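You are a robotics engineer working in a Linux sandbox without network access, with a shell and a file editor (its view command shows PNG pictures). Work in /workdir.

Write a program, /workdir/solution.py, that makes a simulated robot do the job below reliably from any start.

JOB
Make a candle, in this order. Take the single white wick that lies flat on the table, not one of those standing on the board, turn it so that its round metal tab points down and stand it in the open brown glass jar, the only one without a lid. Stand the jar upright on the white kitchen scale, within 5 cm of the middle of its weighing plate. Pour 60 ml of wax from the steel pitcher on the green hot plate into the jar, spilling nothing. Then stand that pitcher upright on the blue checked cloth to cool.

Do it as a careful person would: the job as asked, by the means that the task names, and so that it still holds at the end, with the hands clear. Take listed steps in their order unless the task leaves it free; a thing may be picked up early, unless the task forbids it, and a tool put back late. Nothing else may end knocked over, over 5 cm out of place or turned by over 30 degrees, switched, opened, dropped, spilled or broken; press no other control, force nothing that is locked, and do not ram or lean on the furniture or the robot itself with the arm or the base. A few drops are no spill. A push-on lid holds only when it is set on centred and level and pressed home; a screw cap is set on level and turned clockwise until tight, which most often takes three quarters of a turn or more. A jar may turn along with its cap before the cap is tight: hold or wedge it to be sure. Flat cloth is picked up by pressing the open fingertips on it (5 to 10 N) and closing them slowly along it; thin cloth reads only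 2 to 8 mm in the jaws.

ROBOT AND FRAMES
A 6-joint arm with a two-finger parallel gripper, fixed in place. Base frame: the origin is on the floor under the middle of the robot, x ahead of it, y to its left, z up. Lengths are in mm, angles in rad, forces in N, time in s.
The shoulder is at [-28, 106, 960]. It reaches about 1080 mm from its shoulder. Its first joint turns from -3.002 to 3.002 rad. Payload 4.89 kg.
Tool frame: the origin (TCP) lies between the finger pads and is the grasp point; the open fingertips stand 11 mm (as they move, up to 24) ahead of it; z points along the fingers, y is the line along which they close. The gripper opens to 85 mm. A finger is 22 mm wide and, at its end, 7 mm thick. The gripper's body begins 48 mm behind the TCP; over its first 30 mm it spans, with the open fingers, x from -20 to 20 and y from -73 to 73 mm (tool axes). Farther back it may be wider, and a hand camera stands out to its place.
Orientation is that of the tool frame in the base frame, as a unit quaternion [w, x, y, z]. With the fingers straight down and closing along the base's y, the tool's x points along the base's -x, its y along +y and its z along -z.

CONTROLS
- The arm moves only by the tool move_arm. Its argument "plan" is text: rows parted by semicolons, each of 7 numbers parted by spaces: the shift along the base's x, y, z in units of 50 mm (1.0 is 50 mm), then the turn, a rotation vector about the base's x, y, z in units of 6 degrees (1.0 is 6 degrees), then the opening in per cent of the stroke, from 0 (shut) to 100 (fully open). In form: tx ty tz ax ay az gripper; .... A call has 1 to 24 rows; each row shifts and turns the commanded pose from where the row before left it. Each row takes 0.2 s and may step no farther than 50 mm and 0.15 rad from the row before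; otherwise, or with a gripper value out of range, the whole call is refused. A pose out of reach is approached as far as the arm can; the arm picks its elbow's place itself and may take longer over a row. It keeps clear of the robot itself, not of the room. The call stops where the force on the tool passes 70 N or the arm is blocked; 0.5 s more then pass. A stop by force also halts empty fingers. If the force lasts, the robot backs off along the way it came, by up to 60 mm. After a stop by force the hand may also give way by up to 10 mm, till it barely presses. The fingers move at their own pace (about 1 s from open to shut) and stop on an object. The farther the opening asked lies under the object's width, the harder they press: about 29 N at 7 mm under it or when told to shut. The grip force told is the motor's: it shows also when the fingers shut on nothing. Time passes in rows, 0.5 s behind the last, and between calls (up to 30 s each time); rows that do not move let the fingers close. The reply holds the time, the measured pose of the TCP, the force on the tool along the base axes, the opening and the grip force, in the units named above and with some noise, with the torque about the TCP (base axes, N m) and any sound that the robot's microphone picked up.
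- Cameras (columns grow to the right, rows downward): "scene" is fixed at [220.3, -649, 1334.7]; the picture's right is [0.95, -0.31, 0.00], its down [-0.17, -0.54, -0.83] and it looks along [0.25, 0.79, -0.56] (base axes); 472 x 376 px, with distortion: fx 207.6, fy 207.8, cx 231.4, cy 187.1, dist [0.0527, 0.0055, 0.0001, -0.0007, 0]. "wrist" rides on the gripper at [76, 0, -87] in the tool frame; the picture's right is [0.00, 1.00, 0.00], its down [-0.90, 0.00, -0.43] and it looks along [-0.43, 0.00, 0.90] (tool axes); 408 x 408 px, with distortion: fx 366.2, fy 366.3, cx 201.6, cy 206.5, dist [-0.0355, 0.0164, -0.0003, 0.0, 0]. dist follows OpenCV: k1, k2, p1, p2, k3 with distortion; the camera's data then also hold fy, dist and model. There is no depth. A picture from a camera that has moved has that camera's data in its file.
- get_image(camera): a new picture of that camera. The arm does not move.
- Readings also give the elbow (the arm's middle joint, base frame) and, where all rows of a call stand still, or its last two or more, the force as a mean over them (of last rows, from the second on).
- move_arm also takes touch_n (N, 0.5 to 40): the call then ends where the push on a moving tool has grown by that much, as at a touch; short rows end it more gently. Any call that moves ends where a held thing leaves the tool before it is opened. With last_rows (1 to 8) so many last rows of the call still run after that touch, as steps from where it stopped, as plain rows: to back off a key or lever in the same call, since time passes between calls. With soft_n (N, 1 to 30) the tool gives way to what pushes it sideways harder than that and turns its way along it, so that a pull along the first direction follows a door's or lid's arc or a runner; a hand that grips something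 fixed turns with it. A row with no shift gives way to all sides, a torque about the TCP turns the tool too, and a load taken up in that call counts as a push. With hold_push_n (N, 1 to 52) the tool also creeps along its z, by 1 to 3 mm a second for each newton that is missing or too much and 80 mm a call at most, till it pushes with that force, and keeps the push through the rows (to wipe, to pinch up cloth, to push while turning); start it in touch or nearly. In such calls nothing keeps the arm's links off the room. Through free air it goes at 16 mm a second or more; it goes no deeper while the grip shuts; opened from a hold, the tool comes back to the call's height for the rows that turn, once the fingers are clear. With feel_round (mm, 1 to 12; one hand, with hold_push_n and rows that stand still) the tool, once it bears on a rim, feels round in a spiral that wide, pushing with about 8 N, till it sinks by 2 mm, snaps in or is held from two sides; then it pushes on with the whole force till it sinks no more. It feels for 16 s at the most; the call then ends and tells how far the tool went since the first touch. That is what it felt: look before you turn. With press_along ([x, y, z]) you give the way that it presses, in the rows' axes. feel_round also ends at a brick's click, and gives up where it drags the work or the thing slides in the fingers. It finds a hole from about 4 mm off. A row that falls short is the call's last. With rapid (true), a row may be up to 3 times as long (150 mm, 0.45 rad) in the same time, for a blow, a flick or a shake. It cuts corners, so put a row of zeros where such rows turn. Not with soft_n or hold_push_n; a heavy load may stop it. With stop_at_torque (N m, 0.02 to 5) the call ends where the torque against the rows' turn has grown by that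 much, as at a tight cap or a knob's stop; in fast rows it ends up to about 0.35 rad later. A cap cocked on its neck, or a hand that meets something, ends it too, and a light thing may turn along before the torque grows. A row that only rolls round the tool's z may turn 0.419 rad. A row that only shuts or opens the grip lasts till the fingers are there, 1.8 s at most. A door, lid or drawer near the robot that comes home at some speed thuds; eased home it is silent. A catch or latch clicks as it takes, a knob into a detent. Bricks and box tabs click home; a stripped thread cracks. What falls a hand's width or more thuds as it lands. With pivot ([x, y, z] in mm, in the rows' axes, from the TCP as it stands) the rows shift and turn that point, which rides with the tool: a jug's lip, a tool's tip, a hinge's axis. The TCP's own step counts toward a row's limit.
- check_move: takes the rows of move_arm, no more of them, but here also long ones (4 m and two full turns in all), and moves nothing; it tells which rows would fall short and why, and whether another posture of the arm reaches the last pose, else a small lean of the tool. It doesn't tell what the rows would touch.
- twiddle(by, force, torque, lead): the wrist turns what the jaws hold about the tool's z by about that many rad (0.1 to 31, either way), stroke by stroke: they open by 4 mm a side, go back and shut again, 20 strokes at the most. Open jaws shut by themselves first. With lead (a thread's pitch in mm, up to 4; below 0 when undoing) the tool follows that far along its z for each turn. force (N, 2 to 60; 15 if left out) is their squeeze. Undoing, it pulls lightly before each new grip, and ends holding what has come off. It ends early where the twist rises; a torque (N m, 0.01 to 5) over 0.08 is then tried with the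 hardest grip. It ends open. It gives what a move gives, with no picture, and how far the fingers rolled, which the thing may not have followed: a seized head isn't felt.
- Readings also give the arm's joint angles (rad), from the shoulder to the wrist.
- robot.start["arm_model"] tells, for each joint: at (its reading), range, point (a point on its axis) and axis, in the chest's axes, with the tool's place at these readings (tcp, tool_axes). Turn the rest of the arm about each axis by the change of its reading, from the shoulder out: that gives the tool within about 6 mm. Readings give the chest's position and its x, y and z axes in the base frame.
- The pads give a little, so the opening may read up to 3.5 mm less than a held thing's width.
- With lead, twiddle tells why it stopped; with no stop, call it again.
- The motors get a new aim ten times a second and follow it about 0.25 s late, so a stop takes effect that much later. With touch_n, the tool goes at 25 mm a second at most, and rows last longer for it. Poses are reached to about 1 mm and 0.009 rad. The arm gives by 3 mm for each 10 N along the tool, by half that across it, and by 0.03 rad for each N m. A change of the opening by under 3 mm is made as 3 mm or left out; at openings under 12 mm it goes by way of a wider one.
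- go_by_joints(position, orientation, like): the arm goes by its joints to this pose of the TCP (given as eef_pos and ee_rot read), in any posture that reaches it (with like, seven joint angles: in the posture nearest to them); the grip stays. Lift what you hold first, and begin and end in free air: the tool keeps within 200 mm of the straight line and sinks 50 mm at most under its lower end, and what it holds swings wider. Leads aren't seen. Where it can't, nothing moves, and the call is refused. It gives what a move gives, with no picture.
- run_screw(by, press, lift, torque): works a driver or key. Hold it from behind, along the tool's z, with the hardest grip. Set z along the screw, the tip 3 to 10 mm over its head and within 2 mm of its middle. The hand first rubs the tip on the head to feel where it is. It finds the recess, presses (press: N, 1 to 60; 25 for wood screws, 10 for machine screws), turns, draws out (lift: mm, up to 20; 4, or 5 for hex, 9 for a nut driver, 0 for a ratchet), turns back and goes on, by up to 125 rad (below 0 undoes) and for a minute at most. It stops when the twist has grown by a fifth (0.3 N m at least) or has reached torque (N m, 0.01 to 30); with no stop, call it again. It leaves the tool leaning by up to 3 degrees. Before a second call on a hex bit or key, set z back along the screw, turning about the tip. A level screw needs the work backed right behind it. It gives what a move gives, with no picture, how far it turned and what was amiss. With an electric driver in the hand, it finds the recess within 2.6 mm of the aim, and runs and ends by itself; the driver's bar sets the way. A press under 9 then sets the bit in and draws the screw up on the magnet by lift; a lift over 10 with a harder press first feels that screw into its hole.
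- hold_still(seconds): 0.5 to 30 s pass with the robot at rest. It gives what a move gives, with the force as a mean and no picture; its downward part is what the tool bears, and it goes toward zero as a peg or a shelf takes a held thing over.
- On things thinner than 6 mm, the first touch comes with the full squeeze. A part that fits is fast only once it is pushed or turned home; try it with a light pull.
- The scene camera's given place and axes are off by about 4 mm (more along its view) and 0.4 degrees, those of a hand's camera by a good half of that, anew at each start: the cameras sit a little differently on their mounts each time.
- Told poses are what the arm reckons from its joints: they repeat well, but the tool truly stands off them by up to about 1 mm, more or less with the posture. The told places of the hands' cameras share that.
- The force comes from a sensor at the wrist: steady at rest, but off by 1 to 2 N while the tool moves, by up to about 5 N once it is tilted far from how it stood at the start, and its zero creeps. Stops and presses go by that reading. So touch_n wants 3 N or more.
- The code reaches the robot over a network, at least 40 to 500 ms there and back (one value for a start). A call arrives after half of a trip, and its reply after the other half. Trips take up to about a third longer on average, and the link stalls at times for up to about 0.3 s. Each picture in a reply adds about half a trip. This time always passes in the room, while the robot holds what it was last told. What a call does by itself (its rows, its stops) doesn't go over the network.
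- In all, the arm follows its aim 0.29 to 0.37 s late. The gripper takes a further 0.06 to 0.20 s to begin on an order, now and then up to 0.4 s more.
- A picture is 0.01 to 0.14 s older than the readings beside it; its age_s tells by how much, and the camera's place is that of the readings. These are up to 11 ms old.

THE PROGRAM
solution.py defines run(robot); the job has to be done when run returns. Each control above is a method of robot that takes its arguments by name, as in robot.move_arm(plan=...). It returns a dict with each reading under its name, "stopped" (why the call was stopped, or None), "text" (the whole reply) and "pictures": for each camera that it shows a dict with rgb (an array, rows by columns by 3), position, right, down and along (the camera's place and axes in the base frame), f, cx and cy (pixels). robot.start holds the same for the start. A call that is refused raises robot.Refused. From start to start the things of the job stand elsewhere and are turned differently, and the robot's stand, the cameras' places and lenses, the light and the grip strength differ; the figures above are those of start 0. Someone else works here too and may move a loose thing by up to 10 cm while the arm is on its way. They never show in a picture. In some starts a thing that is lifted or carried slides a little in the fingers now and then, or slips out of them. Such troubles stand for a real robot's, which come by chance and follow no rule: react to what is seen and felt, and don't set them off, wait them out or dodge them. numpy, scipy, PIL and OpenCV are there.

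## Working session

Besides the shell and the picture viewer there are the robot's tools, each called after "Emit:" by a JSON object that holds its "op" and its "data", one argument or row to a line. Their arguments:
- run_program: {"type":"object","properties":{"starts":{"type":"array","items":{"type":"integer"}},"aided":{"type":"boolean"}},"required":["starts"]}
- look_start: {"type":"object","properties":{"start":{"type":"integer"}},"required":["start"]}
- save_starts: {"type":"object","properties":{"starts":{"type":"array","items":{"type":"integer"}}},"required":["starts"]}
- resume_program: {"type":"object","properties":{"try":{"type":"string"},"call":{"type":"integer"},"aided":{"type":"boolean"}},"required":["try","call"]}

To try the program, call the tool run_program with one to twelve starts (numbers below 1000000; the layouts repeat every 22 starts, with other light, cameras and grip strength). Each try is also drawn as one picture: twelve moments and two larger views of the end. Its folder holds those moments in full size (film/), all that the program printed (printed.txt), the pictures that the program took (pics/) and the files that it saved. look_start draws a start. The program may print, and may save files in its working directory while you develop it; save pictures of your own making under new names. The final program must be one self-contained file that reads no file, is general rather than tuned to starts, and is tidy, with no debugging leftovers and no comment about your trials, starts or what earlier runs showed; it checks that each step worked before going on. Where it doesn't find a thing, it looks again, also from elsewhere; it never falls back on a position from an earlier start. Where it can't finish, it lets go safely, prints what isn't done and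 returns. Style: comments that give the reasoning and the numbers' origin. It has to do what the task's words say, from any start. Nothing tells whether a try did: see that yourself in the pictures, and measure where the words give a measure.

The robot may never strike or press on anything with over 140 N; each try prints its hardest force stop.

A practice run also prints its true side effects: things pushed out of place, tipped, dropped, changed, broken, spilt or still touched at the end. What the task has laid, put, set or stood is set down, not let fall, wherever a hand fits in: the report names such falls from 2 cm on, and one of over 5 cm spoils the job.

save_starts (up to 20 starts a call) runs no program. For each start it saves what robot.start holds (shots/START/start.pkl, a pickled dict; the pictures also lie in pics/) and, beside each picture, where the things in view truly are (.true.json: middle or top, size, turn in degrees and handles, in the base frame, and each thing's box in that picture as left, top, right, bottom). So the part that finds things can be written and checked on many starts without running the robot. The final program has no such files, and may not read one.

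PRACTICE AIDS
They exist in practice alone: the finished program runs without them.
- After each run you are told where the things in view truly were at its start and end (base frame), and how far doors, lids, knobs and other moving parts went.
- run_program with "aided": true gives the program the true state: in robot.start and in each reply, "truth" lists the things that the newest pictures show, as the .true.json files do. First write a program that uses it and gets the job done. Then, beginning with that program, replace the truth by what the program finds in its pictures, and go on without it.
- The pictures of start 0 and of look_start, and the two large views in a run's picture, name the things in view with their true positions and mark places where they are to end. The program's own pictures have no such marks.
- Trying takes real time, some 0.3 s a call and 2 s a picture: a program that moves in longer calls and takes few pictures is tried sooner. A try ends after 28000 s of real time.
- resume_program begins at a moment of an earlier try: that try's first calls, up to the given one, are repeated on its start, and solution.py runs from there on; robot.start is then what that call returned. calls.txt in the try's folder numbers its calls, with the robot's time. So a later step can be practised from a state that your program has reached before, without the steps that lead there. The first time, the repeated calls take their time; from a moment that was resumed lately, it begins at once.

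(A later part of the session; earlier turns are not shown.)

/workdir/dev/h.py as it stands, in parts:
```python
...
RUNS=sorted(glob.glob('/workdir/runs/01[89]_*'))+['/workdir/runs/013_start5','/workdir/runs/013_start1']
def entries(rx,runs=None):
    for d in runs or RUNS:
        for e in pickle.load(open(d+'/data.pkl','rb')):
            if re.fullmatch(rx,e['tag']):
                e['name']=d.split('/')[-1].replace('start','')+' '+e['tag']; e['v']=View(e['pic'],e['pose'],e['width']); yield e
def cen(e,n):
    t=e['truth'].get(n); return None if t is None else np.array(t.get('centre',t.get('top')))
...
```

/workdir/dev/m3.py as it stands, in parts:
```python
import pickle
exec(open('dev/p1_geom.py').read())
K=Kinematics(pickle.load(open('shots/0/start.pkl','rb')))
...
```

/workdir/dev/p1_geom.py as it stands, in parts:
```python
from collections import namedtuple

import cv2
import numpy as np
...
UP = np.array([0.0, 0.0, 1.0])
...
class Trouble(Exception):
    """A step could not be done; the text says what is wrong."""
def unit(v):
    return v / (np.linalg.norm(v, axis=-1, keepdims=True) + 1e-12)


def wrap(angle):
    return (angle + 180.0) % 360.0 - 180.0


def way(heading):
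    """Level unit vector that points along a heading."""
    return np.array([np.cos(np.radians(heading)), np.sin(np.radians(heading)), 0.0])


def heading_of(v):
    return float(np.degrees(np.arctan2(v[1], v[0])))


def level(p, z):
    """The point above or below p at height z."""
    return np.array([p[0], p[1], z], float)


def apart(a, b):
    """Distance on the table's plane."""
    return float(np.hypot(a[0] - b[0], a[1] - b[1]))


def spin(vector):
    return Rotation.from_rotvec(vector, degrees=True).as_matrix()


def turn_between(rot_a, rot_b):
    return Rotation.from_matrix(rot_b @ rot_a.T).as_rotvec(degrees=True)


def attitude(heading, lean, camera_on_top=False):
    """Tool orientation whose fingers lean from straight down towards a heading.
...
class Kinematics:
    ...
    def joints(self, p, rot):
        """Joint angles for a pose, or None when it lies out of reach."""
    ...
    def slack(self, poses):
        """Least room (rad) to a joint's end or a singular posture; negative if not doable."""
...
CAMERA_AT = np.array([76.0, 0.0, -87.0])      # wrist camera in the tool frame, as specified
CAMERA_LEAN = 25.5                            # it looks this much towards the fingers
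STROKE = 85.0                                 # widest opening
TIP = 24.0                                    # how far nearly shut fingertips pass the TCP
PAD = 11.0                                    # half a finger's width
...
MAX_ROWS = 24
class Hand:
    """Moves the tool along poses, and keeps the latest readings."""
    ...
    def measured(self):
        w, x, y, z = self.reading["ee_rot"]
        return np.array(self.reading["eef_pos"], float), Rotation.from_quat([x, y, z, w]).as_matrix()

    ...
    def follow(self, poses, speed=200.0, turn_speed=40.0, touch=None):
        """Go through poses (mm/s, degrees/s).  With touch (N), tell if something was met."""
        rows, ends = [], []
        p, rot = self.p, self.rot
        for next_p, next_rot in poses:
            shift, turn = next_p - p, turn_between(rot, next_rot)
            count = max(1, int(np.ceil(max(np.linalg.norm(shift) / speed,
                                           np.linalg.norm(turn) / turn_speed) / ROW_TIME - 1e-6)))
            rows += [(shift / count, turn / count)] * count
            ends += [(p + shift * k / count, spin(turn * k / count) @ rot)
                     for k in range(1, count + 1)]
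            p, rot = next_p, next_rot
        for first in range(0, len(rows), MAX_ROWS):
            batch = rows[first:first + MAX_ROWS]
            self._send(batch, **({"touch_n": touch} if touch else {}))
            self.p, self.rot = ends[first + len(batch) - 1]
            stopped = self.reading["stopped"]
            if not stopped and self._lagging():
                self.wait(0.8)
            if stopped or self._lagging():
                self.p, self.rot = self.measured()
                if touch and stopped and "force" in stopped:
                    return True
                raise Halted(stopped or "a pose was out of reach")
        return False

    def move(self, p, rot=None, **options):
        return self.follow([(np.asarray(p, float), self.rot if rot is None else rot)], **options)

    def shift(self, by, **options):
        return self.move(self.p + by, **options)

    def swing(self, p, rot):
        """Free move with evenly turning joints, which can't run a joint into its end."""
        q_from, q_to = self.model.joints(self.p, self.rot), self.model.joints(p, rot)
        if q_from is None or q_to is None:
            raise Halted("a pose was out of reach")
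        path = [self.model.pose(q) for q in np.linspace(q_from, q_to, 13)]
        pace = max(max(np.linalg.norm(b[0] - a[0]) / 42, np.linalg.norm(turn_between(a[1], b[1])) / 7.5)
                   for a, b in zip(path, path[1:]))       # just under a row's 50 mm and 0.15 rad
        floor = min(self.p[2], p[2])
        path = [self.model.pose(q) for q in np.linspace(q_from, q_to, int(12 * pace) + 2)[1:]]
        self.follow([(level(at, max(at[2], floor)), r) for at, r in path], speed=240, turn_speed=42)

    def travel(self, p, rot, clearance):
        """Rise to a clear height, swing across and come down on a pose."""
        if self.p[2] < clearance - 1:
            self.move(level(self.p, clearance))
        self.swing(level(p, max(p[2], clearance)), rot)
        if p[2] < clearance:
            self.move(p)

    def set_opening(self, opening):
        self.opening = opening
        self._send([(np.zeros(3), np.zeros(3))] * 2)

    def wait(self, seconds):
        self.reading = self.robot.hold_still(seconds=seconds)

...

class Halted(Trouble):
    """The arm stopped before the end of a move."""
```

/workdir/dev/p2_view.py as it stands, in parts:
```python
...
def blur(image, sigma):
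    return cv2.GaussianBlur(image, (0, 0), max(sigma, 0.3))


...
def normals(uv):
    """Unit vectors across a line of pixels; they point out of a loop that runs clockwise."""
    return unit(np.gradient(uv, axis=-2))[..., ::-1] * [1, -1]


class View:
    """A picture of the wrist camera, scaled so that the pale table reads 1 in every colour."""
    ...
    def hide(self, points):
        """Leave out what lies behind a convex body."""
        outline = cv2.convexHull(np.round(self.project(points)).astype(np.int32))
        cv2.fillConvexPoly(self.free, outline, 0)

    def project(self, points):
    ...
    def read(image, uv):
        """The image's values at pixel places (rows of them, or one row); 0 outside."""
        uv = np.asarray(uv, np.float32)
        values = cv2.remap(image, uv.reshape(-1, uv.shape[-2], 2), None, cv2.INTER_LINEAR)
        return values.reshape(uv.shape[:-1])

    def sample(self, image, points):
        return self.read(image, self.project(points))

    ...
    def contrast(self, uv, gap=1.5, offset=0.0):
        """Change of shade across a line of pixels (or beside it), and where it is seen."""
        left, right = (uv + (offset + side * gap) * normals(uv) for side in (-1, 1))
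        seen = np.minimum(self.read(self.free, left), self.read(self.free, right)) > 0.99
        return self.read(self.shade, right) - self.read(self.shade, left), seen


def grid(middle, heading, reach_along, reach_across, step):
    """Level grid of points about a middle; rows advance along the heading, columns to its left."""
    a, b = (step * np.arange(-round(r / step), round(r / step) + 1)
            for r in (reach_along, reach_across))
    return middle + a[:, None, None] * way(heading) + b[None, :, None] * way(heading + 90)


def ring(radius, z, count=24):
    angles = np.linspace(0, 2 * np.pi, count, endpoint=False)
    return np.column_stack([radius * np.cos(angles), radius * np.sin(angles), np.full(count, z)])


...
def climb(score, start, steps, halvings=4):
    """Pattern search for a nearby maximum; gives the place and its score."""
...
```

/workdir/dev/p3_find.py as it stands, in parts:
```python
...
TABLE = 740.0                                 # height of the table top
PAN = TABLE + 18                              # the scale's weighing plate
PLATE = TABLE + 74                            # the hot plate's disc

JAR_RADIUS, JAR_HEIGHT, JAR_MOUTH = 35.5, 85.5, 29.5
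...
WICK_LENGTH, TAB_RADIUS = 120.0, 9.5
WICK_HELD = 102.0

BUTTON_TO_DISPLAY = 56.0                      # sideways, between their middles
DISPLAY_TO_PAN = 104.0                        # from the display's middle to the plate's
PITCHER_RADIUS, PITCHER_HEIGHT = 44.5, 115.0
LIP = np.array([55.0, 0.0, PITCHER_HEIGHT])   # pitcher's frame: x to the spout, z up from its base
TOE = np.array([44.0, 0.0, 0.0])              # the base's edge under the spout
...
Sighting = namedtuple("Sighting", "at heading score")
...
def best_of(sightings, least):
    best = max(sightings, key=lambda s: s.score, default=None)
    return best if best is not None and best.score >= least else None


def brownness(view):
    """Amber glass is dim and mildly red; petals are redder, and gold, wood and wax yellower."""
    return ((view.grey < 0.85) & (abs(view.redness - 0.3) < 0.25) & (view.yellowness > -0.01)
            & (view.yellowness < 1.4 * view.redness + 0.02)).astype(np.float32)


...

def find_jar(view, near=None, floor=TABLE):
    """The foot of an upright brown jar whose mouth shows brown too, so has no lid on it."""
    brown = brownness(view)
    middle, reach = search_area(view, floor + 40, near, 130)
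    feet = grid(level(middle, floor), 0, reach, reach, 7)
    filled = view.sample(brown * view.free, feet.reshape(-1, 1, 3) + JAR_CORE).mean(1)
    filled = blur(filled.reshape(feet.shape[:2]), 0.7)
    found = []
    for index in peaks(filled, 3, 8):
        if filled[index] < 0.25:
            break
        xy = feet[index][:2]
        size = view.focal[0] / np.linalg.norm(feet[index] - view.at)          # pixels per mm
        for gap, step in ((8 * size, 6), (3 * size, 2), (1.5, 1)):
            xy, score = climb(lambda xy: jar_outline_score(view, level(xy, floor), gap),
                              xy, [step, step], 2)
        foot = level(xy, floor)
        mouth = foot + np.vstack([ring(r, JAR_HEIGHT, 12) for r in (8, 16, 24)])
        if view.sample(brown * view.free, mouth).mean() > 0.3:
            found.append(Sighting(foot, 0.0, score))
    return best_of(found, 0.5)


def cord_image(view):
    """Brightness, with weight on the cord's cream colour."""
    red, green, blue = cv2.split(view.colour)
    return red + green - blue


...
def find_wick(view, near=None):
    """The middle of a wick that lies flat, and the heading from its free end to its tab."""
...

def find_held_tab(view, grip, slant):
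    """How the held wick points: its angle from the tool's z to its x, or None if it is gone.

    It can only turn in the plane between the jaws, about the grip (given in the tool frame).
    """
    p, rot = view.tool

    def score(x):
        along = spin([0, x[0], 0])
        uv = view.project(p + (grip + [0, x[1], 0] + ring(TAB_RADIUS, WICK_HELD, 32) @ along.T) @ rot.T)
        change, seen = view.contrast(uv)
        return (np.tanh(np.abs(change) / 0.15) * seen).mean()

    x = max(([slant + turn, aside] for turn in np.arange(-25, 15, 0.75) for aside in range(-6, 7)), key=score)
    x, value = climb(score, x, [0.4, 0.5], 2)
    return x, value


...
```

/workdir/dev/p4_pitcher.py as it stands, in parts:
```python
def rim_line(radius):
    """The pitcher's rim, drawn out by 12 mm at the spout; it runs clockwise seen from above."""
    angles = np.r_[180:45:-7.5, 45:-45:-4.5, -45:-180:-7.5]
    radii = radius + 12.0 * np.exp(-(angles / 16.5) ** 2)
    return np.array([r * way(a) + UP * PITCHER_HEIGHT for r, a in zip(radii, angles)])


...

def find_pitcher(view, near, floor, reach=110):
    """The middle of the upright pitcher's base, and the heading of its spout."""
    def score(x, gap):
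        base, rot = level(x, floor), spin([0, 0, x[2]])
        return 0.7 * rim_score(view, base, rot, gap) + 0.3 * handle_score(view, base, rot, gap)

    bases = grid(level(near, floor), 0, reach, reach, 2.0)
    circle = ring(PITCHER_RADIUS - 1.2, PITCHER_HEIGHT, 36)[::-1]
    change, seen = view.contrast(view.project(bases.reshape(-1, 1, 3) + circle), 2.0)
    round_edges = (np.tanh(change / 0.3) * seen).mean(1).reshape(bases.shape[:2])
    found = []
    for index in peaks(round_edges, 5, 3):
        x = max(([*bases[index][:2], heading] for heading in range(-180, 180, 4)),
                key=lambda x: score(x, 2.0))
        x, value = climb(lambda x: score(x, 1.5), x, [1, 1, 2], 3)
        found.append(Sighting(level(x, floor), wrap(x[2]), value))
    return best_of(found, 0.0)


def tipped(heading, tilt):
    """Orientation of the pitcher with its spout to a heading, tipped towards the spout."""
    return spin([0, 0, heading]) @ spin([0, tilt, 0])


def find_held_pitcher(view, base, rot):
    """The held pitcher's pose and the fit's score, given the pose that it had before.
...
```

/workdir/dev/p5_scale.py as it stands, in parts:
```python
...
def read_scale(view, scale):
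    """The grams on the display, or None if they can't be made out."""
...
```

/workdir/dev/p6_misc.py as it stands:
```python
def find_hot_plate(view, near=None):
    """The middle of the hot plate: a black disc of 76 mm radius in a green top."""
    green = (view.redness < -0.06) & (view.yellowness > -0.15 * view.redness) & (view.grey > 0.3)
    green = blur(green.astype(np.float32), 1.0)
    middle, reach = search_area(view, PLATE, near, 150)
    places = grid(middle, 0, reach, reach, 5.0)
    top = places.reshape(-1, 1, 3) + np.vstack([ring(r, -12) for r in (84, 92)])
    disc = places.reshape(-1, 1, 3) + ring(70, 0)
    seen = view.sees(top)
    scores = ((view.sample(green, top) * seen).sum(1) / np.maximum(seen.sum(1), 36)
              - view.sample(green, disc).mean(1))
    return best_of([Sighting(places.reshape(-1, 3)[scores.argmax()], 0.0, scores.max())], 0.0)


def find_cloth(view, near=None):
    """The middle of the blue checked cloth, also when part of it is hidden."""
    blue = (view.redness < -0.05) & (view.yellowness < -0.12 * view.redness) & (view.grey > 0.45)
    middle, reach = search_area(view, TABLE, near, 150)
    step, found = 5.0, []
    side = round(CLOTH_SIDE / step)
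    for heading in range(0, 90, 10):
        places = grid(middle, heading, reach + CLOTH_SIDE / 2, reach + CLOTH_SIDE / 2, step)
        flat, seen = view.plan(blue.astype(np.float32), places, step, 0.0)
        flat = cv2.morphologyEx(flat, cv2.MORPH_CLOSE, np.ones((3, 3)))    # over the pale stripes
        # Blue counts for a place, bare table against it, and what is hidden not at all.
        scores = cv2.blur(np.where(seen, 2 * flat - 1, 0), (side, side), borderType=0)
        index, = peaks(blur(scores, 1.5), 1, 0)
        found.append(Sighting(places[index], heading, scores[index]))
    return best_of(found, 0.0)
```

```bash
cd /workdir; python - <<'E'
s=open('dev/p1_geom.py').read()
s=s.replace('''

class Halted(Trouble):
    """The arm stopped before the end of a move."""''','')
s=s.replace("raise Halted(stopped or \"a pose was out of reach\")","raise Trouble(f\"the arm stopped short: {stopped or 'out of reach'}\")")
s=s.replace('raise Halted("a pose was out of reach")','raise Trouble("a pose lies out of reach")')
s=s.replace("from collections import namedtuple\n","from collections import namedtuple\nfrom itertools import cycle, product\n")
s=s.replace('''    def shift(self, by, **options):
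        return self.move(self.p + by, **options)
''','''    def shift(self, by, **options):
        return self.move(self.p + by, **options)

    def lower(self, by, touch):
        """Sink by up to so much, at a creep since stops come late; tell if something was met."""
        return self.shift(-by * UP, speed=10, touch=touch)

    def back_off(self, by):
        self.shift(-by * self.rot[:, 2], speed=75)
''')
open('dev/p1_geom.py','w').write(s.rstrip('\n')+'\n')

s=open('dev/p3_find.py').read()
s=s.replace('''def find_jar(view, near=None, floor=TABLE):
    """The foot of an upright brown jar whose mouth shows brown too, so has no lid on it."""
    brown = brownness(view)
''','''def find_jar(view, near=None):
    """The foot of the upright brown jar; on the table, a brown mouth tells it from lidded ones."""
    brown, floor = brownness(view), TABLE if near is None else near[2]
''')
s=s.replace("        size = view.focal[0] / np.linalg.norm(feet[index] - view.at)          # pixels per mm\n","        size = view.scale(feet[index])\n")
s=s.replace("        if view.sample(brown * view.free, mouth).mean() > 0.3:","        if floor > TABLE or view.sample(brown * view.free, mouth).mean() > 0.3:")
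s=s.replace("    return best_of(found, 0.5)\n\n\ndef cord_image","    return best_of(found, 0.65 if near is None else 0.5)\n\n\ndef cord_image")
a=s.index("def find_held_tab")
s=s[:a]+'''def find_held_wick(view, slant):
    """The held wick's slant from the tool's z towards its x, and its sideways offset at the tab.

    It can only turn in the plane between the jaws, and is sought around the slant that it had.
    """
    p, rot = view.tool
    tab = ring(TAB_RADIUS, WICK_FREE, 32)

    def score(x):
        edge = WICK_GRIP + [0, x[1], 0] + tab @ spin([0, x[0], 0]).T
        change, seen = view.contrast(view.project(p + edge @ rot.T))
        return (np.tanh(np.abs(change) / 0.15) * seen).mean() - 0.008 * abs(x[0] - slant)

    x = max(product(np.arange(slant - 25, slant + 15, 0.75), range(-7, 8)), key=score)
    x, value = climb(score, x, [0.4, 0.5], 2)
    return x if value > 0.55 else None


def wick_lean(view, jar):
    """By how many degrees at least the wick in the jar leans, or None if there is none in it."""
    image = blur(np.log(np.maximum(cord_image(view), 0) + 0.1), 0.7)
    feet = grid(jar + 4 * UP, 0, 21, 21, 3.0).reshape(-1, 1, 3)
    lengths = np.linspace(25, WICK_LENGTH - 8, 24)[:, None]
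    best, least_lean = 0.65, None
    for way_up in unit(grid(UP, 0, 0.6, 0.6, 0.04).reshape(-1, 3)):
        if np.linalg.norm(np.cross(way_up, unit(view.at - jar))) < 0.18:
            continue                                      # end on, any bright speck would pass
        line = feet + lengths * way_up
        uv = view.project(line)
        aside = 3.0 * view.scale(line) * normals(uv)
        flanks = np.maximum(view.read(image, uv + aside), view.read(image, uv - aside))
        lean = np.degrees(np.arccos(way_up[2]))
        score = np.tanh((view.read(image, uv) - flanks) / 0.15).mean(1).max() - 0.008 * lean
        if score > best:
            best, least_lean = score, lean
    return least_lean
'''
s=s.replace("WICK_HELD = 102.0\n","""WICK_FREE = 102.0                             # from the grip to the tab
WICK_GRIP = np.array([1.5 - PAD, 0.0, TIP - 1.7])     # the cord lies just above the pads' corner
""")
open('dev/p3_find.py','w').write(s)

s=open('dev/p4_pitcher.py').read()
s=s.replace('''def find_pitcher(view, near, floor, reach=110):
    """The middle of the upright pitcher's base, and the heading of its spout."""
''','''def find_pitcher(view, near=None, reach=110, least=0.52):
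    """The middle of the upright pitcher's base, and the heading of its spout.

    There is a second, empty pitcher; the right one is first sought on the hot plate.
    """
    if near is None:
        plate = find_hot_plate(view)
        return plate and find_pitcher(view, plate.at)
    floor = near[2]

''')
s=s.replace("grid(level(near, floor), 0, reach","grid(near, 0, reach").replace("return best_of(found, 0.0)","return best_of(found, least)")
open('dev/p4_pitcher.py','w').write(s)
s=open('dev/p6_misc.py').read()
s=s.replace("scores.max())], 0.0)","scores.max())], 0.45)").replace("    return best_of(found, 0.0)","    return best_of(found, 0.45 if near is None else 0.07)")
open('dev/p6_misc.py','w').write(s)
E
cat > dev/p7_look.py <<'E'


# ---------------------------------------------------------------------------------------------
# Looking around
# ---------------------------------------------------------------------------------------------

HIGH = 1000.0             # at this height of the TCP the hand clears the pitcher on the hot plate
SAFE_SLACK = 0.1          # room (rad) that a planned pose has to leave to every joint

# For a close look at each thing: its finder, the height to aim at, the distance, and the
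# camera's tilt.  The jar is seen a little from the side, so that a wick in it shows as a line.
THINGS = {"wick": (find_wick, 0, 260, 0),
          "jar": (find_jar, JAR_HEIGHT, 260, 18),
          "scale": (find_scale, 0, 350, 10),
          "hot plate": (find_hot_plate, 0, 370, 15),
          "pitcher": (find_pitcher, PITCHER_HEIGHT, 255, 15),
          "cloth": (find_cloth, 0, 520, 10)}

# Distance and bearing from the shoulder, and camera height over the table.  One picture shows
# about half a metre, so the first five cover the table in reach; the rest lie in between.
SURVEY = [(520, -7, 470), (550, 25, 470), (860, 20, 540), (980, -5, 560), (850, -26, 560),
          (600, -35, 500), (720, -12, 500), (700, 8, 450), (480, 8, 380), (560, 45, 450),
          (780, 35, 500), (1000, 10, 520), (1020, -15, 520)]


class Lookout:
    """Takes the camera to places, and remembers where each thing was last seen."""

    def __init__(self, hand):
        self.hand = hand
        self.known = {}
        self.spots = cycle(SURVEY)

    def look(self, target, distance, tilt):
        """A picture of a place, from the handiest pose; the camera tilts more if it has to."""
        model = self.hand.model
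        now = model.joints(self.hand.p, self.hand.rot)
        bearing, options = heading_of(target - model.base), []
        for more, turn, on_top in product((0, 8, 16, 24), range(-60, 61, 15), (False, True)):
            heading, lean = bearing + turn, tilt + more
            rot = attitude(heading, lean + (CAMERA_LEAN if on_top else -CAMERA_LEAN), on_top)
            p = target - distance * attitude(heading, lean)[:, 2] - rot @ CAMERA_AT
            if model.slack([(p, rot), (level(p, max(p[2], HIGH)), rot)]) > 1.5 * SAFE_SLACK:
                effort = 0 if now is None else np.abs(model.joints(p, rot) - now).max()
                options.append((more + abs(turn) / 8 + 4 * effort, p, rot))
        if not options:
            raise Trouble("a place to look from lies out of reach")
        _, p, rot = min(options, key=lambda option: option[0])
        self.hand.travel(p, rot, min(HIGH, p[2]) if apart(p, self.hand.p) < 150 else HIGH)
        return self.hand.view()

    def survey(self, names):
        """Look the table over till these things are sighted, each time from further spots."""
        for _ in SURVEY:
            if all(name in self.known for name in names):
                return
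            radius, bearing, height = next(self.spots)
            view = self.look(level(self.hand.model.base + radius * way(bearing), TABLE), height, 0)
            for name in names:
                if name not in self.known and (found := THINGS[name][0](view)):
                    self.known[name] = found
        missing = [name for name in names if name not in self.known]
        if missing:
            raise Trouble("not found: " + ", ".join(missing))

    def resting(self, name):
        """The last place of a thing, at the height of what it stands on."""
        at = self.known[name].at
        if name == "jar" and "scale" in self.known:
            return level(at, PAN if apart(at, self.known["scale"].at) < 90 else TABLE)
        return at

    def locate(self, name):
        """A thing's place from a fresh close look, and that picture.

        If it isn't where it was, the camera draws back; after that the table is surveyed anew.
        """
        find, height, distance, tilt = THINGS[name]
        wide = False
        for _ in range(7):
            self.survey([name])
            near = self.resting(name)
            view = self.look(near + height * UP, distance + 150 * wide, tilt)
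            found = find(view, near)
            if found:
                self.known[name] = found
                if not wide and apart(found.at, near) < 45:       # else look again, well centred
                    return found, view
            elif wide:
                del self.known[name]
            wide = not found and not wide
        raise Trouble(f"the {name} could not be made out")
E
cat > dev/p8_hold.py <<'E'


# ---------------------------------------------------------------------------------------------
# The pitcher in the hand
# ---------------------------------------------------------------------------------------------

# The jaws take the handle's top bar from behind, with the camera on top so that it looks over
# the rim.  Friction alone hardly bears the pitcher's moment, so the fingertips rest on its wall.
HANDLE_LEAN, HANDLE_GRIP_HEIGHT, HANDLE_OPENING = 70.0, 91.5, 40.0
CARRY_TILT = 25.0         # tipped so, it hangs nearer under the grip, and is far from running over
PITCHER_BODY = np.vstack([ring(46, 0), ring(46, PITCHER_HEIGHT + 1), LIP + [3, 0, 1]])


def handle_grip(base, heading, overshoot=0.0):
    rot = attitude(heading, HANDLE_LEAN, True)
    behind = PITCHER_RADIUS + (rot @ [PAD, 0, TIP]) @ way(heading) - overshoot
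    return base - behind * way(heading) + HANDLE_GRIP_HEIGHT * UP, rot


class HeldPitcher:
    """Moves the pitcher by points of its own, and watches how it sits in the jaws."""

    def __init__(self, hand):
        self.hand = hand
        # Plate, jaws and wall fix the grip better than the camera can tell it.  The camera is
        # therefore only asked for changes since this moment.
        p, tool = handle_grip(np.zeros(3), 0.0)
        self.offset, self.twist = -tool.T @ p, tool.T
        self.seen = self._sight(hand.view(), self.offset, self.twist)
        if self.seen is None or np.linalg.norm(self.seen[0] - self.offset) > 15:
            raise Trouble("the pitcher does not sit right in the jaws")

    @staticmethod
    def _sight(view, offset, twist):
        p, tool = view.tool
        base, rot, score = find_held_pitcher(view, p + tool @ offset, tool @ twist)
        return (tool.T @ (base - p), tool.T @ rot) if score > 0.5 else None

    def watch(self):
        """Take a picture, follow any slip, and give the picture with the pitcher left out."""
        if self.hand.width < 8:
            raise Trouble("the pitcher has left the jaws")
        view = self.hand.view()
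        seen = self._sight(view, *self.seen)
        if seen is not None:
            turn = seen[1] @ self.seen[1].T
            lip_before, lip = (offset + twist @ LIP for offset, twist in (self.seen, seen))
            # Less than this is within the scatter of the fit.
            if np.linalg.norm(lip - lip_before) > 6 and self._sure(view, seen):
                self.offset = seen[0] + turn @ (self.offset - self.seen[0])
                self.twist, self.seen = turn @ self.twist, seen
        p, tool = view.tool
        view.hide(p + (self.seen[0] + PITCHER_BODY @ self.seen[1].T) @ tool.T)
        return view

    def _sure(self, view, seen):
        return True

    def state(self, point):
        """Where a point of the pitcher is now, then the spout's heading and the tilt."""
        rot = self.hand.rot @ self.twist
        heading = heading_of(np.cross(rot[:, 1], UP))
        return (self.hand.p + self.hand.rot @ self.offset + rot @ point, heading,
                np.degrees(np.arctan2(rot[:, 2] @ way(heading), rot[2, 2])))

    def tool_pose(self, point, at, heading, tilt):
        rot = tipped(heading, tilt)
        tool = rot @ self.twist.T
        return at - rot @ point - tool @ self.offset, tool

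    def glide(self, point, at, heading, tilt):
        """Bring a point to a place, starting and ending softly so that the wax doesn't slosh."""
        start, old_heading, old_tilt = self.state(point)
        turn, tip = wrap(heading - old_heading), tilt - old_tilt
        rows = int(np.clip(max(np.linalg.norm(at - start) / 12, abs(turn) / 2, abs(tip) / 1.5),
                           4, MAX_ROWS))
        path = [self.tool_pose(point, start + t * (at - start), old_heading + t * turn,
                               old_tilt + t * tip)
                for t in (1 - np.cos(np.linspace(0, np.pi, rows + 1)[1:])) / 2]
        if self.hand.model.slack(path) < 0:
            raise Trouble("the pitcher's way lies out of reach")
        self.hand.follow(path, speed=240)

    def lift(self):
        """Tip it on its toe while the plate still bears it, then lift it clear."""
        toe, heading, _ = self.state(TOE)
        self.glide(TOE, toe + 3 * UP, heading, CARRY_TILT)
        self.glide(TOE, toe + 30 * UP, heading, CARRY_TILT)
        self.watch()

    def carry(self, toe, heading):
        """Carry it with its toe above the other things (the spare pitcher is 115 mm tall)."""
        start, old_heading, _ = self.state(TOE)
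        height = TABLE + PITCHER_HEIGHT + 25
        self.glide(TOE, level(start, height), old_heading, CARRY_TILT)
        self.glide(TOE, level((start + toe) / 2, height),
                   old_heading + wrap(heading - old_heading) / 2, CARRY_TILT)
        self.watch()
        self.glide(TOE, level(toe, height), heading, CARRY_TILT)
        return self.watch()

    def best_heading(self, base):
        """The heading in which the arm most easily stands the pitcher on a place."""
        def ease(heading):
            toe = base + TOE[0] * way(heading)
            return min(0.4, self.hand.model.slack(
                [self.tool_pose(TOE, toe + z * UP, heading, tilt)
                 for z, tilt in ((0, 0), (0, CARRY_TILT), (140, CARRY_TILT), (120, 0))]))

        bearing = heading_of(base - self.hand.model.base)
        return max(bearing + np.arange(0, 70, 5), key=ease)

    def set_down(self, base, heading):
        """Feel for the surface with the toe, roll the pitcher upright, and let go."""
        toe = base + TOE[0] * way(heading)
        self.glide(TOE, toe + 30 * UP, heading, 18)
        self.watch()
        self.glide(TOE, toe + 10 * UP, heading, 18)
        if not self.hand.lower(22, touch=3):
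            raise Trouble("the pitcher met nothing to stand on")
        self.watch()
        toe, heading, tilt = self.state(TOE)
        path = []
        for a in np.linspace(tilt, 0, 12)[1:]:
            p, tool = self.tool_pose(TOE, toe, heading, a)
            # After a sag the hand would have to lean till the forearm met the table; instead
            # it keeps its lean, and the surface turns the pitcher back in the jaws.
            lean = min(np.degrees(np.arccos(-tool[2, 2])), HANDLE_LEAN + 3)
            path.append((p, attitude(heading, lean, True)))
        self.hand.follow(path)
        self.hand.set_opening(HANDLE_OPENING)
E
cat > dev/p9_job.py <<'E'


# ---------------------------------------------------------------------------------------------
# The job
# ---------------------------------------------------------------------------------------------

WAX_GRAMS = 54.0          # 60 ml of molten wax at 0.9 g/ml
GRAMS_PER_DEGREE = 12.0   # most that further tilt pours: about the surface's area times its lever

WICK_LEAN = 42.0          # the hand's lean when it takes the wick, with the camera on top
WICK_SLANT = 52.0         # the cord's slant in the hand: 90 - 42, and 4 as its tab props it up
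WICK_OPENING = 24.0

JAR_LEAN, JAR_GRIP_HEIGHT = 45.0, 55.0        # on the body, with the palm clear of the wick
JAR_BEYOND_MIDDLE = 20.0  # on the plate, away from the display, so the pitcher won't hide that


def wick_grip(at, heading, lean):
    """Pose with the pads' lowest corner on the table at a place."""
    rot = attitude(heading, lean, True)
    return level(at, TABLE) - rot @ [-PAD if lean else 0, 0, TIP], rot


def rim_pinch(base, heading, side):
    """Pose with the pitcher's wall between the jaws, 17 mm down, at its left or right side."""
    rot = attitude(heading, 45)
    corner = base + way(heading + 90 * side) * (PITCHER_RADIUS - 1) + (PITCHER_HEIGHT - 17) * UP
    return corner - rot @ [PAD, 0, TIP], rot


def lip_over(jar, heading, tilt):
    """Where the lip belongs: inside the mouth, short of the wick, its wall clear of the rim."""
    height = np.interp(tilt, [20, 30, 35, 48], [37, 25, 21, 14])
    return jar - 16 * way(heading) + (JAR_HEIGHT + height) * UP


class Job:
    def __init__(self, robot):
        self.hand = Hand(robot)
        self.model = self.hand.model
        self.eyes = Lookout(self.hand)
        self.put_back = None              # how to set down what the hand holds
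        self.pitcher = None
        self.empty_grams = None

    def room(self, pose, rise=0.0):
        p, rot = pose
        return self.model.slack([(p, rot), (p + rise * UP, rot)])

    def locate(self, name):
        self.hand.opening = STROKE                        # open fingers hide the least
        return self.eyes.locate(name)

    def grip(self, name, least, most):
        self.hand.set_opening(0)
        if not least < self.hand.width < most:
            raise Trouble(f"the jaws missed the {name}")

    def let_go(self):
        """Set down what is held, and take the hand up and away."""
        put_back, self.put_back = self.put_back, None
        if put_back and self.hand.width > 1:
            try:
                put_back()
            except Trouble:
                if not self.hand.shift((TABLE + 20 - self.hand.p[2]) * UP, speed=25, touch=5):
                    raise
        self.pitcher = None
        if self.hand.opening < self.hand.width + 5:
            self.hand.set_opening(min(STROKE, self.hand.width + 22))
        if self.hand.p[2] < HIGH:
            self.hand.back_off(20)
            self.hand.move(level(self.hand.p, HIGH), speed=120)

    # ----- The wick -----

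    def stand_wick(self):
        self.eyes.survey(list(THINGS))
        jar, view = self.locate("jar")
        if wick_lean(view, jar.at) is None:
            slant = self.take_wick()
            self.place_wick(slant)
            jar, view = self.locate("jar")
            lean = wick_lean(view, jar.at)
            print("wick lean", lean)
            if lean is None:
                raise Trouble("the wick is not in the jar")

    def take_wick(self):
        """Pinch its free end with a leaning hand, which can then swing the tab downwards."""
        hand = self.hand

        def end_grip(middle, heading):
            return wick_grip(middle - (WICK_FREE - WICK_LENGTH / 2) * way(heading), heading, WICK_LEAN)

        wick, _ = self.locate("wick")
        if self.room(end_grip(wick.at, wick.heading), 200) < 0.06:
            turns = [turn for turn in range(-180, 181, 10)
                     if self.room(end_grip(wick.at, wick.heading + turn), 200) > 0.15]
            if not turns:
                raise Trouble("the wick lies out of reach")
            self.turn_wick(wick, min(turns, key=abs))
            wick, _ = self.locate("wick")
        p, rot = end_grip(wick.at, wick.heading)
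        hand.opening = WICK_OPENING
        hand.travel(p + 35 * UP, rot, TABLE + 200)
        again = find_wick(hand.view(), wick.at)
        if again is None or apart(again.at, wick.at) > 12:
            raise Trouble("the wick is no longer where it was")
        p, rot = end_grip(again.at, again.heading)
        self.pinch_on_table(p, rot)
        first = find_held_wick(hand.view(), WICK_SLANT)

        def put_back():
            hand.travel(p + 8 * UP, rot, HIGH)
            hand.lower(12, touch=4)

        self.put_back = put_back
        hand.shift(60 * UP, speed=100)
        return WICK_SLANT if first is None else first[0]

    def pinch_on_table(self, p, rot):
        """The cord is 2.3 mm thick, so the fingertips feel for the table before they close."""
        self.hand.move(p + 8 * UP, rot, speed=60)
        if not self.hand.lower(16, touch=4):
            raise Trouble("the fingers did not meet the table")
        self.grip("wick", 1.2, 4.5)

    def turn_wick(self, wick, turn):
        """Turn it flat on the table by its middle, to where the wrist can lean along it."""
        hand = self.hand
        heading = max((wick.heading, wick.heading + 180), key=lambda heading: min(
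            self.room(wick_grip(wick.at, heading + t * turn, 0), 200) for t in np.linspace(0, 1, 9)))
        p, rot = wick_grip(wick.at, heading, 0)
        hand.opening = WICK_OPENING
        hand.travel(p + 60 * UP, rot, TABLE + 200)
        again = find_wick(hand.view(), wick.at)
        if again is None or apart(again.at, wick.at) > 12:
            raise Trouble("the wick is no longer where it was")
        self.pinch_on_table(p, rot)
        hand.shift(5 * UP, speed=25)
        hand.follow([(hand.p, attitude(heading + t * turn, 0, True)) for t in (0.5, 1)])
        hand.shift(-5 * UP, speed=15)
        hand.set_opening(WICK_OPENING)
        hand.shift(60 * UP)

    def jar_heading(self, jar):
        """The side from which the hand, camera below, best reaches the jar and the air over it."""
        def ease(heading):
            rot = attitude(heading, JAR_LEAN)
            grip = jar + JAR_GRIP_HEIGHT * UP
            return min(0.6, self.room((grip, rot), 200), self.room((grip - 100 * rot[:, 2], rot)))

        bearing = heading_of(jar - self.model.base)
        return max(bearing + np.arange(-60, 61, 10), key=lambda h: ease(h) - 0.002 * abs(h - bearing))

    def place_wick(self, first_slant):
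        hand = self.hand
        for _ in range(3):
            jar = self.eyes.resting("jar")
            heading = self.jar_heading(jar)
            hand.travel(jar - 40 * way(heading) + 250 * UP, attitude(heading, 15), TABLE + 240)
            found = find_jar(hand.view(), jar)
            if found is None:
                self.eyes.locate("jar")
                continue
            self.eyes.known["jar"] = found
            if apart(found.at, jar) < 20:
                break
        else:
            raise Trouble("the jar was not where it had been seen")
        jar = found.at

        def hang(height, slant, sighted):
            """Pose with the cord plumb and the tab, as the camera sees it, over the jar's middle."""
            rot = attitude(heading, slant)
            tab = WICK_GRIP + [0, sighted[1], 0] + spin([0, sighted[0], 0]) @ (WICK_FREE * UP)
            cord = WICK_GRIP + spin([0, slant, 0]) @ (WICK_FREE * UP)
            return level(jar - rot @ tab, jar[2] + height - (rot @ cord)[2]), rot

        above = JAR_HEIGHT + 25
        hand.move(*hang(above, WICK_SLANT, (first_slant, 0)))
        view = hand.view()
        sighted = find_held_wick(view, first_slant)
        print("wick", first_slant, sighted)
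        if sighted is None:
            sighted = first_slant, 0
        mouth = jar + np.vstack([ring(r, JAR_HEIGHT) for r in (18, 26)])
        slant = WICK_SLANT + sighted[0] - first_slant
        hand.move(*hang(above, slant, sighted))
        # The glass floor is about 5 mm thick; the last 25 mm above it are felt for.
        if hand.move(*hang(30, slant, sighted), speed=25, touch=3):
            raise Trouble("the wick caught on the jar")
        if not hand.lower(45, touch=3):
            raise Trouble("the wick did not meet the jar's floor")
        print("wick touch", hand.p[2])
        hand.set_opening(WICK_OPENING)
        self.put_back = None
        hand.back_off(90)

    # ----- The jar -----

    def jar_to_scale(self):
        scale, _ = self.locate("scale")
        goal = scale.at + JAR_BEYOND_MIDDLE * way(scale.heading)
        jar, _ = self.locate("jar")
        if apart(jar.at, goal) > 10:
            self.move_jar(jar.at, goal)
        self.check_jar()

    def move_jar(self, jar, goal):
        hand = self.hand
        rot = attitude(self.jar_heading(jar), JAR_LEAN)
        grip = jar + JAR_GRIP_HEIGHT * UP
        hand.travel(grip - 100 * rot[:, 2], rot, TABLE + 220)
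        again = find_jar(hand.view(), jar)
        if again is None or apart(again.at, jar) > 14:
            raise Trouble("the jar is no longer where it was")
        hand.move(grip, speed=70)
        self.grip("jar", 62, 74)
        # Low over the scale's edge, so that little can happen if the jar should slip.
        height = PAN + 22 + JAR_GRIP_HEIGHT

        def carry(to, rot):
            hand.move(level(hand.p, height), speed=30)
            start, turn = hand.p, turn_between(hand.rot, rot)
            hand.follow([(start + t * (level(to, height) - start), spin((t - 1) * turn) @ rot)
                         for t in (1 - np.cos(np.linspace(0, np.pi, MAX_ROWS + 1)[1:])) / 2])
            if not hand.lower(height - to[2] - JAR_GRIP_HEIGHT + 8, touch=4):
                raise Trouble("the jar met nothing to stand on")

        self.put_back = lambda: carry(jar, rot)
        carry(goal, attitude(self.jar_heading(goal), JAR_LEAN))
        hand.set_opening(STROKE)
        self.put_back = None
        self.eyes.known["jar"] = Sighting(goal, 0.0, 1.0)
        hand.back_off(100)

    def check_jar(self):
        """See that the jar stands near the plate's middle, wick in it; give the weight shown."""
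        scale, view = self.locate("scale")
        grams = read_scale(view, scale)
        jar, view = self.locate("jar")
        print("jar", jar, scale, grams, wick_lean(view, jar.at))
        if apart(jar.at, scale.at) > 42 or not grams:
            raise Trouble("the jar does not stand near the middle of the scale")
        if self.empty_grams is None and wick_lean(view, jar.at) is None:
            raise Trouble("the wick is not in the jar")
        self.grams = grams

    # ----- The pitcher -----

    def take_pitcher(self):
        hand = self.hand
        for _ in range(5):
            pitcher, _ = self.locate("pitcher")
            p, rot = handle_grip(pitcher.at, pitcher.heading)
            bearing = heading_of(pitcher.at - self.model.base)
            # Further round, the wrist would sweep the table beside the hot plate.
            if wrap(pitcher.heading - bearing) < 62 and min(
                    self.room((p - 70 * rot[:, 2], rot), 90), self.room((p, rot), 90)) > SAFE_SLACK:
                break
            self.turn_pitcher(pitcher, bearing + 38)
        else:
            raise Trouble("the pitcher's handle could not be turned to the hand")
        hand.opening = HANDLE_OPENING
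        hand.travel(p - 70 * rot[:, 2], rot, HIGH)
        again = find_pitcher(hand.view(), pitcher.at, 30, 0.35)
        if (again is None or apart(again.at, pitcher.at) > 12
                or abs(wrap(again.heading - pitcher.heading)) > 12):
            raise Trouble("the pitcher is no longer where it was")
        base = (pitcher.at + again.at) / 2
        # 3 mm too far covers the camera's error: the fingertips are sure to reach the wall.
        hand.move(*handle_grip(base, again.heading, 3.0), speed=50)
        self.grip("pitcher's handle", 10, 16)
        self.pitcher = held = HeldPitcher(hand)

        def put_back():
            lip, heading, _ = held.state(LIP)
            held.glide(LIP, lip + 25 * UP, heading, CARRY_TILT)
            held.carry(base + TOE[0] * way(again.heading), again.heading)
            held.set_down(base, again.heading)

        self.put_back = put_back
        held.lift()

    def turn_pitcher(self, pitcher, wanted):
        """Pinch the rim, lift the pitcher a little, and turn its spout towards a heading."""
        hand = self.hand
        goal = pitcher.at
        if pitcher.at[2] == PLATE:
            plate = self.eyes.known["hot plate"].at
            goal = plate - 15 * way(heading_of(plate - self.model.base))
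        plans = []
        for side in (1, -1):
            starts, ends = ([h for h in range(-60, 61, 5)
                             if self.room(rim_pinch(at, h, side), 50) > SAFE_SLACK]
                            for at in (pitcher.at, goal))
            # The pinch has to stay clear of the spout and of the handle.
            plans += [(abs(wrap(wanted - pitcher.heading - end + start))
                       + 0.02 * (abs(start) + abs(end)), side, start, end)
                      for start, end in product(starts, ends)
                      if 50 < abs(wrap(start + 90 * side - pitcher.heading)) < 135]
        if not plans:
            raise Trouble("the pitcher's rim lies out of reach")
        _, side, start, end = min(plans)
        print("turn", pitcher, side, start, end)
        p, rot = rim_pinch(pitcher.at, start, side)
        hand.opening = 32
        hand.travel(p + 40 * UP, rot, HIGH)
        if hand.move(p, speed=25, touch=4):
            raise Trouble("the fingers met the pitcher's rim")
        self.grip("pitcher's rim", 3, 9)
        self.put_back = lambda: hand.lower(12, touch=5)
        hand.shift(5 * UP, speed=15)
        hand.follow([rim_pinch(pitcher.at + t * (goal - pitcher.at) + 5 * UP,
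                               start + t * (end - start), side)
                     for t in np.linspace(0, 1, abs(end - start) // 4 + 6)[1:]])
        hand.lower(9, touch=5)
        hand.set_opening(32)
        self.put_back = None
        self.eyes.known["pitcher"] = pitcher._replace(at=goal)
        hand.shift(40 * UP, speed=60)

    # ----- The wax -----

    def pour_heading(self, view, jar, scale):
        """The side to pour from that keeps the display best in sight beside the pitcher."""
        p, tool = view.tool
        clear = cv2.distanceTransform(view.free.astype(np.uint8), cv2.DIST_L2, 3)
        display = grid(scale.at - DISPLAY_TO_PAN * way(scale.heading), scale.heading, 9, 26, 3)

        def margin(heading):
            poses = [self.pitcher.tool_pose(LIP, lip_over(jar, heading, tilt), heading, tilt)
                     for tilt in (CARRY_TILT, 48, 58, 68)]
            if self.model.slack(poses) < SAFE_SLACK:
                return -1
            # The camera rides with the hand, so the present picture can stand in for later ones.
            return min(view.sample(clear, p + (display - at) @ rot @ tool.T).min()
                       for at, rot in poses[1:])

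        heading = max(scale.heading + np.arange(45, 115, 2.0), key=margin)
        print("pour heading", heading, margin(heading))
        if margin(heading) <= 0:
            raise Trouble("the display could not be seen while pouring")
        return heading

    def pour(self):
        if self.grams is None:
            self.jar_to_scale()
        grams, self.grams = self.grams, None
        if self.empty_grams is None:
            self.empty_grams = grams
        goal = self.empty_grams + WAX_GRAMS
        jar, scale = self.eyes.known["jar"].at, self.eyes.known["scale"]
        self.take_pitcher()
        pitcher = self.pitcher
        heading = self.pour_heading(pitcher.watch(), jar, scale)
        # The pitcher hides what is ahead of it, so it first stops beside the jar to look.
        view = pitcher.carry(jar - 75 * way(heading) + 110 * way(heading + 90), heading)
        again = find_jar(view, jar)
        print("jar again", again)
        if again is None or apart(again.at, jar) > 14:
            raise Trouble("the jar is no longer where it was")
        pitcher.glide(LIP, lip_over(jar, heading, CARRY_TILT) - 20 * way(heading) + 50 * UP,
                      heading, CARRY_TILT)

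        def tip(tilt):
            pitcher.glide(LIP, lip_over(jar, heading, tilt), heading, tilt)

        def weigh(pause):
            for _ in range(3):
                self.hand.wait(pause)
                shown = read_scale(pitcher.watch(), scale)
                if shown is not None and grams - 3 <= shown <= grams + 60:
                    return shown
            raise Trouble("the scale could not be read")

        tilt, dry = 36.0, grams
        tip(tilt)
        while grams < goal - 1.5:
            # Wax keeps running for some seconds after each step, so the steps close in on the
            # goal from below and the scale is left to settle in between.
            tilt += np.clip((goal - grams) / GRAMS_PER_DEGREE, 0.15, 3.0 if grams < dry + 2 else 2.0)
            if tilt > 80:
                raise Trouble("no more wax comes")
            tip(tilt)
            before, grams = grams, weigh(1.5)
            while grams > before + 1 and grams < goal - 1.5:
                before, grams = grams, weigh(1.5)
            print("tilt %.1f" % tilt, grams)
        tip(46)
        print("poured", weigh(2.5) - self.empty_grams)        # the last drops fall into the jar
        tip(34)
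        pitcher.glide(LIP, lip_over(jar, heading, CARRY_TILT) - 20 * way(heading) + 30 * UP,
                      heading, CARRY_TILT)

    def pitcher_to_cloth(self):
        if self.pitcher is None:
            cloth, _ = self.locate("cloth")
            if apart(self.locate("pitcher")[0].at, cloth.at) < 80:
                return
            self.take_pitcher()
        pitcher, cloth = self.pitcher, self.eyes.known["cloth"].at
        heading = pitcher.best_heading(cloth)
        view = pitcher.carry(cloth - 130 * way(heading) + 60 * way(heading + 90), heading)
        again = find_cloth(view, cloth)
        print("cloth", cloth, again, heading)
        if again is None:
            raise Trouble("the cloth is no longer where it was")
        if apart(again.at, cloth) > 25:
            cloth = again.at
        pitcher.glide(TOE, cloth + TOE[0] * way(heading) + 80 * UP, heading, CARRY_TILT)
        pitcher.set_down(cloth + UP, heading)
        self.put_back = None
        self.eyes.known["pitcher"] = Sighting(cloth + UP, heading, 1.0)
        self.let_go()
        cloth, view = self.locate("cloth")
        standing = find_pitcher(view, cloth.at + UP)
        print("end", cloth, standing)
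        if standing is None or apart(standing.at, cloth.at) > 80:
            raise Trouble("the pitcher does not stand on the cloth")


def run(robot):
    job = Job(robot)
    steps = [("stand the wick in the jar", job.stand_wick),
             ("stand the jar on the scale", job.jar_to_scale),
             ("pour 60 ml of wax", job.pour),
             ("stand the pitcher on the cloth", job.pitcher_to_cloth)]
    troubles = 0
    while steps and troubles < 3:
        try:
            steps[0][1]()
            steps, troubles = steps[1:], 0
        except (Trouble, robot.Refused) as trouble:
            print(f"Trouble ({steps[0][0]}): {trouble}")
            troubles += 1
            try:
                job.let_go()
            except (Trouble, robot.Refused) as trouble:
                print(f"The hand could not get clear: {trouble}")
                break
    print("Not done: " + "; ".join(name for name, _ in steps) if steps else "The candle is made.")
E
cat > dev/dbg_wrap.py <<'E'


import pickle, traceback
_run = run
def run(robot):
    log = []
    old = Hand.view
    def view(self):
        r = self.robot.get_image(camera="wrist"); pic = r["pictures"]["wrist"]
        names = [f.name for f in traceback.extract_stack()[:-1] if f.name not in ("run", "<module>", "view")]
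        T = dict(log[-1]["truth"]) if log else {}
        for t in r.get("truth") or []:
            if t['name']=='pouring pitcher' and t['centre'][1]>200 and t['centre'][0]>950 and t['centre'][2]<800: continue
            T[t['name']] = t
        log.append(dict(tag=".".join(names[-3:]), pic=pic, truth=T, width=self.width, pose=self.measured(), time=self.reading["time"], force=self.reading["force"]))
        return View(pic, self.measured(), self.width)
    Hand.view = view
    try: _run(robot)
    finally: pickle.dump(log, open("data.pkl", "wb"))
E
cat > dev/build.sh <<'E'
cd /workdir/dev; cat p1_geom.py p2_view.py p3_find.py p5_scale.py p6_misc.py p4_pitcher.py p7_look.py p8_hold.py p9_job.py "$@" > ../solution.py; python -m py_compile ../solution.py && wc -l ../solution.py
E
sed -i 's/        self.empty_grams = None$/        self.grams = self.empty_grams = None/' dev/p9_job.py; sh dev/build.sh dbg_wrap.py
cat > dev/t18.py <<'E'
exec(open('/workdir/dev/h.py').read())
t0=time.time()
for e in entries('jar_wick_top|scale_jar|jar_top',RUNS[::2]):
    v=e['v']; j=cen(e,'candle jar'); j=level(j,758 if e['tag']=='scale_jar' else 740)
    l=wick_lean(v,j); print(e['tag'],l and round(l),end=' | ')
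print(time.time()-t0)
E
python dev/t18.py
```

```text
1470 ../solution.py
jar_top None | jar_wick_top 0 | scale_jar 0 | jar_top None | jar_wick_top 3 | scale_jar 0 | jar_top None | jar_wick_top 0 | jar_top None | jar_wick_top 3 | scale_jar 0 | jar_top None | jar_wick_top 3 | jar_top None | jar_wick_top 0 | jar_top None | jar_wick_top 0 | jar_top None | jar_wick_top 20 | scale_jar 0 | 16.195317029953003
```

Emit:
{"op": "run_program", "data": {
  "starts": [0,4],
  "aided": true
}}

```text
start 0: the program ran to its end; ended at 305 s after 167 calls; force stops 0; side effects: none; picture: runs/025_start0/film.png
truly, at the start (base frame, mm): waxed wick middle [545.0, 6.0, 745.0], turned -90.0 degrees; candle jar middle [622.0, 293.0, 783.0], turned -77.0 degrees; kitchen scale pan top [828.0, 390.0, 758.0], turned -90.0 degrees; pouring pitcher middle [1051.0, -19.0, 871.0], turned -17.0 degrees; cleaning cloth middle [750.0, -337.0, 741.0], its own corners [[615.0, -215.0, 741.0], [629.0, -471.0, 741.0], [884.0, -460.0, 741.0], [873.0, -201.0, 742.0]], 100% lying open
truly, at the end (base frame, mm): waxed wick middle [545.0, 6.0, 745.0], turned -90.0 degrees; candle jar middle [852.0, 395.0, 801.0], turned -27.0 degrees; kitchen scale pan top [828.0, 390.0, 758.0], turned -90.0 degrees; pouring pitcher middle [729.0, -332.0, 798.0], turned 4.0 degrees; cleaning cloth middle [750.0, -337.0, 741.0], its own corners [[615.0, -215.0, 741.0], [628.0, -471.0, 741.0], [883.0, -460.0, 741.0], [873.0, -201.0, 742.0]], 100% lying open; teaspoon middle [710.0, -120.0, 747.0], turned -80.0 degrees
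truly, parts that move: kitchen scale tare button slides from 0 (shut) to 2 (open) mm: -0 at the start, -0 to -0 on the way, -0 at the end; heat dial turns from 0 (shut) to 150 (open) degrees: 0 at the start, 0 to 0 on the way, 0 at the end
Trouble (stand the jar on the scale): the jar is no longer where it was
jar Sighting(at=array([850.12710401, 395.26027738, 758.        ]), heading=0.0, score=np.float64(0.9367913140190972)) Sighting(at=array([829.11183   , 391.10058538, 758.        ]), heading=np.float64(-0.5), score=np.float64(0.800799685673203)) 194 15.642246457405804
turn Sighting(at=array([1072.10176678,  -24.52773852,  814.        ]), heading=np.float64(-19.0), score=np.float64(0.6831998416355678)) -1 -55 0
pour heading 78.5 16.652813
jar again Sighting(at=array([848.62710401, 395.26027738, 758.        ]), heading=0.0, score=np.float32(0.8550523))
tilt 39.0 194
tilt 42.0 194
tilt 45.0 194
tilt 48.0 194
tilt 51.0 194
tilt 54.0 194
tilt 57.0 194
tilt 60.0 215
tilt 62.0 237
tilt 62.9 244
tilt 63.2 244
tilt 63.6 249
poured 57
cloth [ 754.34398 -330.69582  740.     ] Sighting(at=array([ 754.34398, -330.69582,  740.     ]), heading=0, score=np.float32(0.2536872)) 4.52969586803977
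end Sighting(at=array([ 754.34398, -330.69582,  740.     ]), heading=0, score=np.float32(0.56469166)) Sighting(at=array([ 751.09398, -326.69582,  741.     ]), heading=np.float64(4.5), score=np.float64(0.6241987194333758))
The candle is made.

start 4: the program ran to its end; ended at 291 s after 167 calls; force stops 0; side effects: none; picture: runs/025_start4/film.png
truly, at the start (base frame, mm): waxed wick middle [545.0, 106.0, 745.0], turned -90.0 degrees; candle jar middle [583.0, 405.0, 783.0], turned 79.0 degrees; kitchen scale pan top [828.0, 490.0, 758.0], turned -90.0 degrees; pouring pitcher middle [1059.0, 86.0, 871.0], turned 82.0 degrees; cleaning cloth middle [750.0, -237.0, 741.0], its own corners [[615.0, -115.0, 741.0], [629.0, -371.0, 741.0], [884.0, -360.0, 741.0], [873.0, -101.0, 742.0]], 100% lying open; teaspoon middle [710.0, -20.0, 747.0], turned -80.0 degrees; petal bowl middle [820.0, -10.0, 768.0], turned -90.0 degrees; soy wax block middle [778.0, 172.0, 751.0], turned -84.0 degrees
truly, at the end (base frame, mm): waxed wick middle [545.0, 106.0, 745.0], turned -90.0 degrees; candle jar middle [850.0, 491.0, 801.0], turned 123.0 degrees; kitchen scale pan top [828.0, 490.0, 758.0], turned -90.0 degrees; pouring pitcher middle [731.0, -235.0, 798.0], turned 6.0 degrees; cleaning cloth middle [750.0, -237.0, 741.0], its own corners [[615.0, -115.0, 741.0], [629.0, -371.0, 741.0], [884.0, -360.0, 741.0], [873.0, -101.0, 742.0]], 100% lying open; teaspoon middle [710.0, -20.0, 747.0], turned -80.0 degrees
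truly, parts that move: kitchen scale tare button slides from 0 (shut) to 2 (open) mm: -0 at the start, -0 to -0 on the way, -0 at the end; heat dial turns from 0 (shut) to 150 (open) degrees: 0 at the start, 0 to 0 on the way, 0 at the end
Trouble (stand the jar on the scale): the jar is no longer where it was
jar Sighting(at=array([851.50567599, 491.296208  , 758.        ]), heading=0.0, score=np.float64(0.8842558860778809)) Sighting(at=array([830.74040197, 490.636516  , 758.        ]), heading=np.float64(-0.5), score=np.float64(0.8274210499334141)) 194 13.495733281027988
turn Sighting(at=array([1063.18411753,  109.8490206 ,  814.        ]), heading=np.float64(82.5), score=np.float64(0.7925794465201241)) 1 45 5
pour heading 76.5 14.563749
jar again Sighting(at=array([852.00567599, 492.296208  , 758.        ]), heading=0.0, score=np.float32(0.7748713))
tilt 39.0 194
tilt 42.0 194
tilt 45.0 194
tilt 48.0 194
tilt 51.0 194
tilt 54.0 210
tilt 56.0 231
tilt 57.4 247
poured 55
cloth [ 756.21567 -231.60448  740.     ] Sighting(at=array([ 761.21567, -231.60448,  740.     ]), heading=0, score=np.float32(0.27366108)) 6.592268226983872
end Sighting(at=array([ 756.21567, -236.60448,  740.     ]), heading=0, score=np.float32(0.5905701)) Sighting(at=array([ 756.46567, -232.10448,  741.     ]), heading=np.float64(6.5), score=np.float64(0.6793441363743373))
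The candle is made.
```

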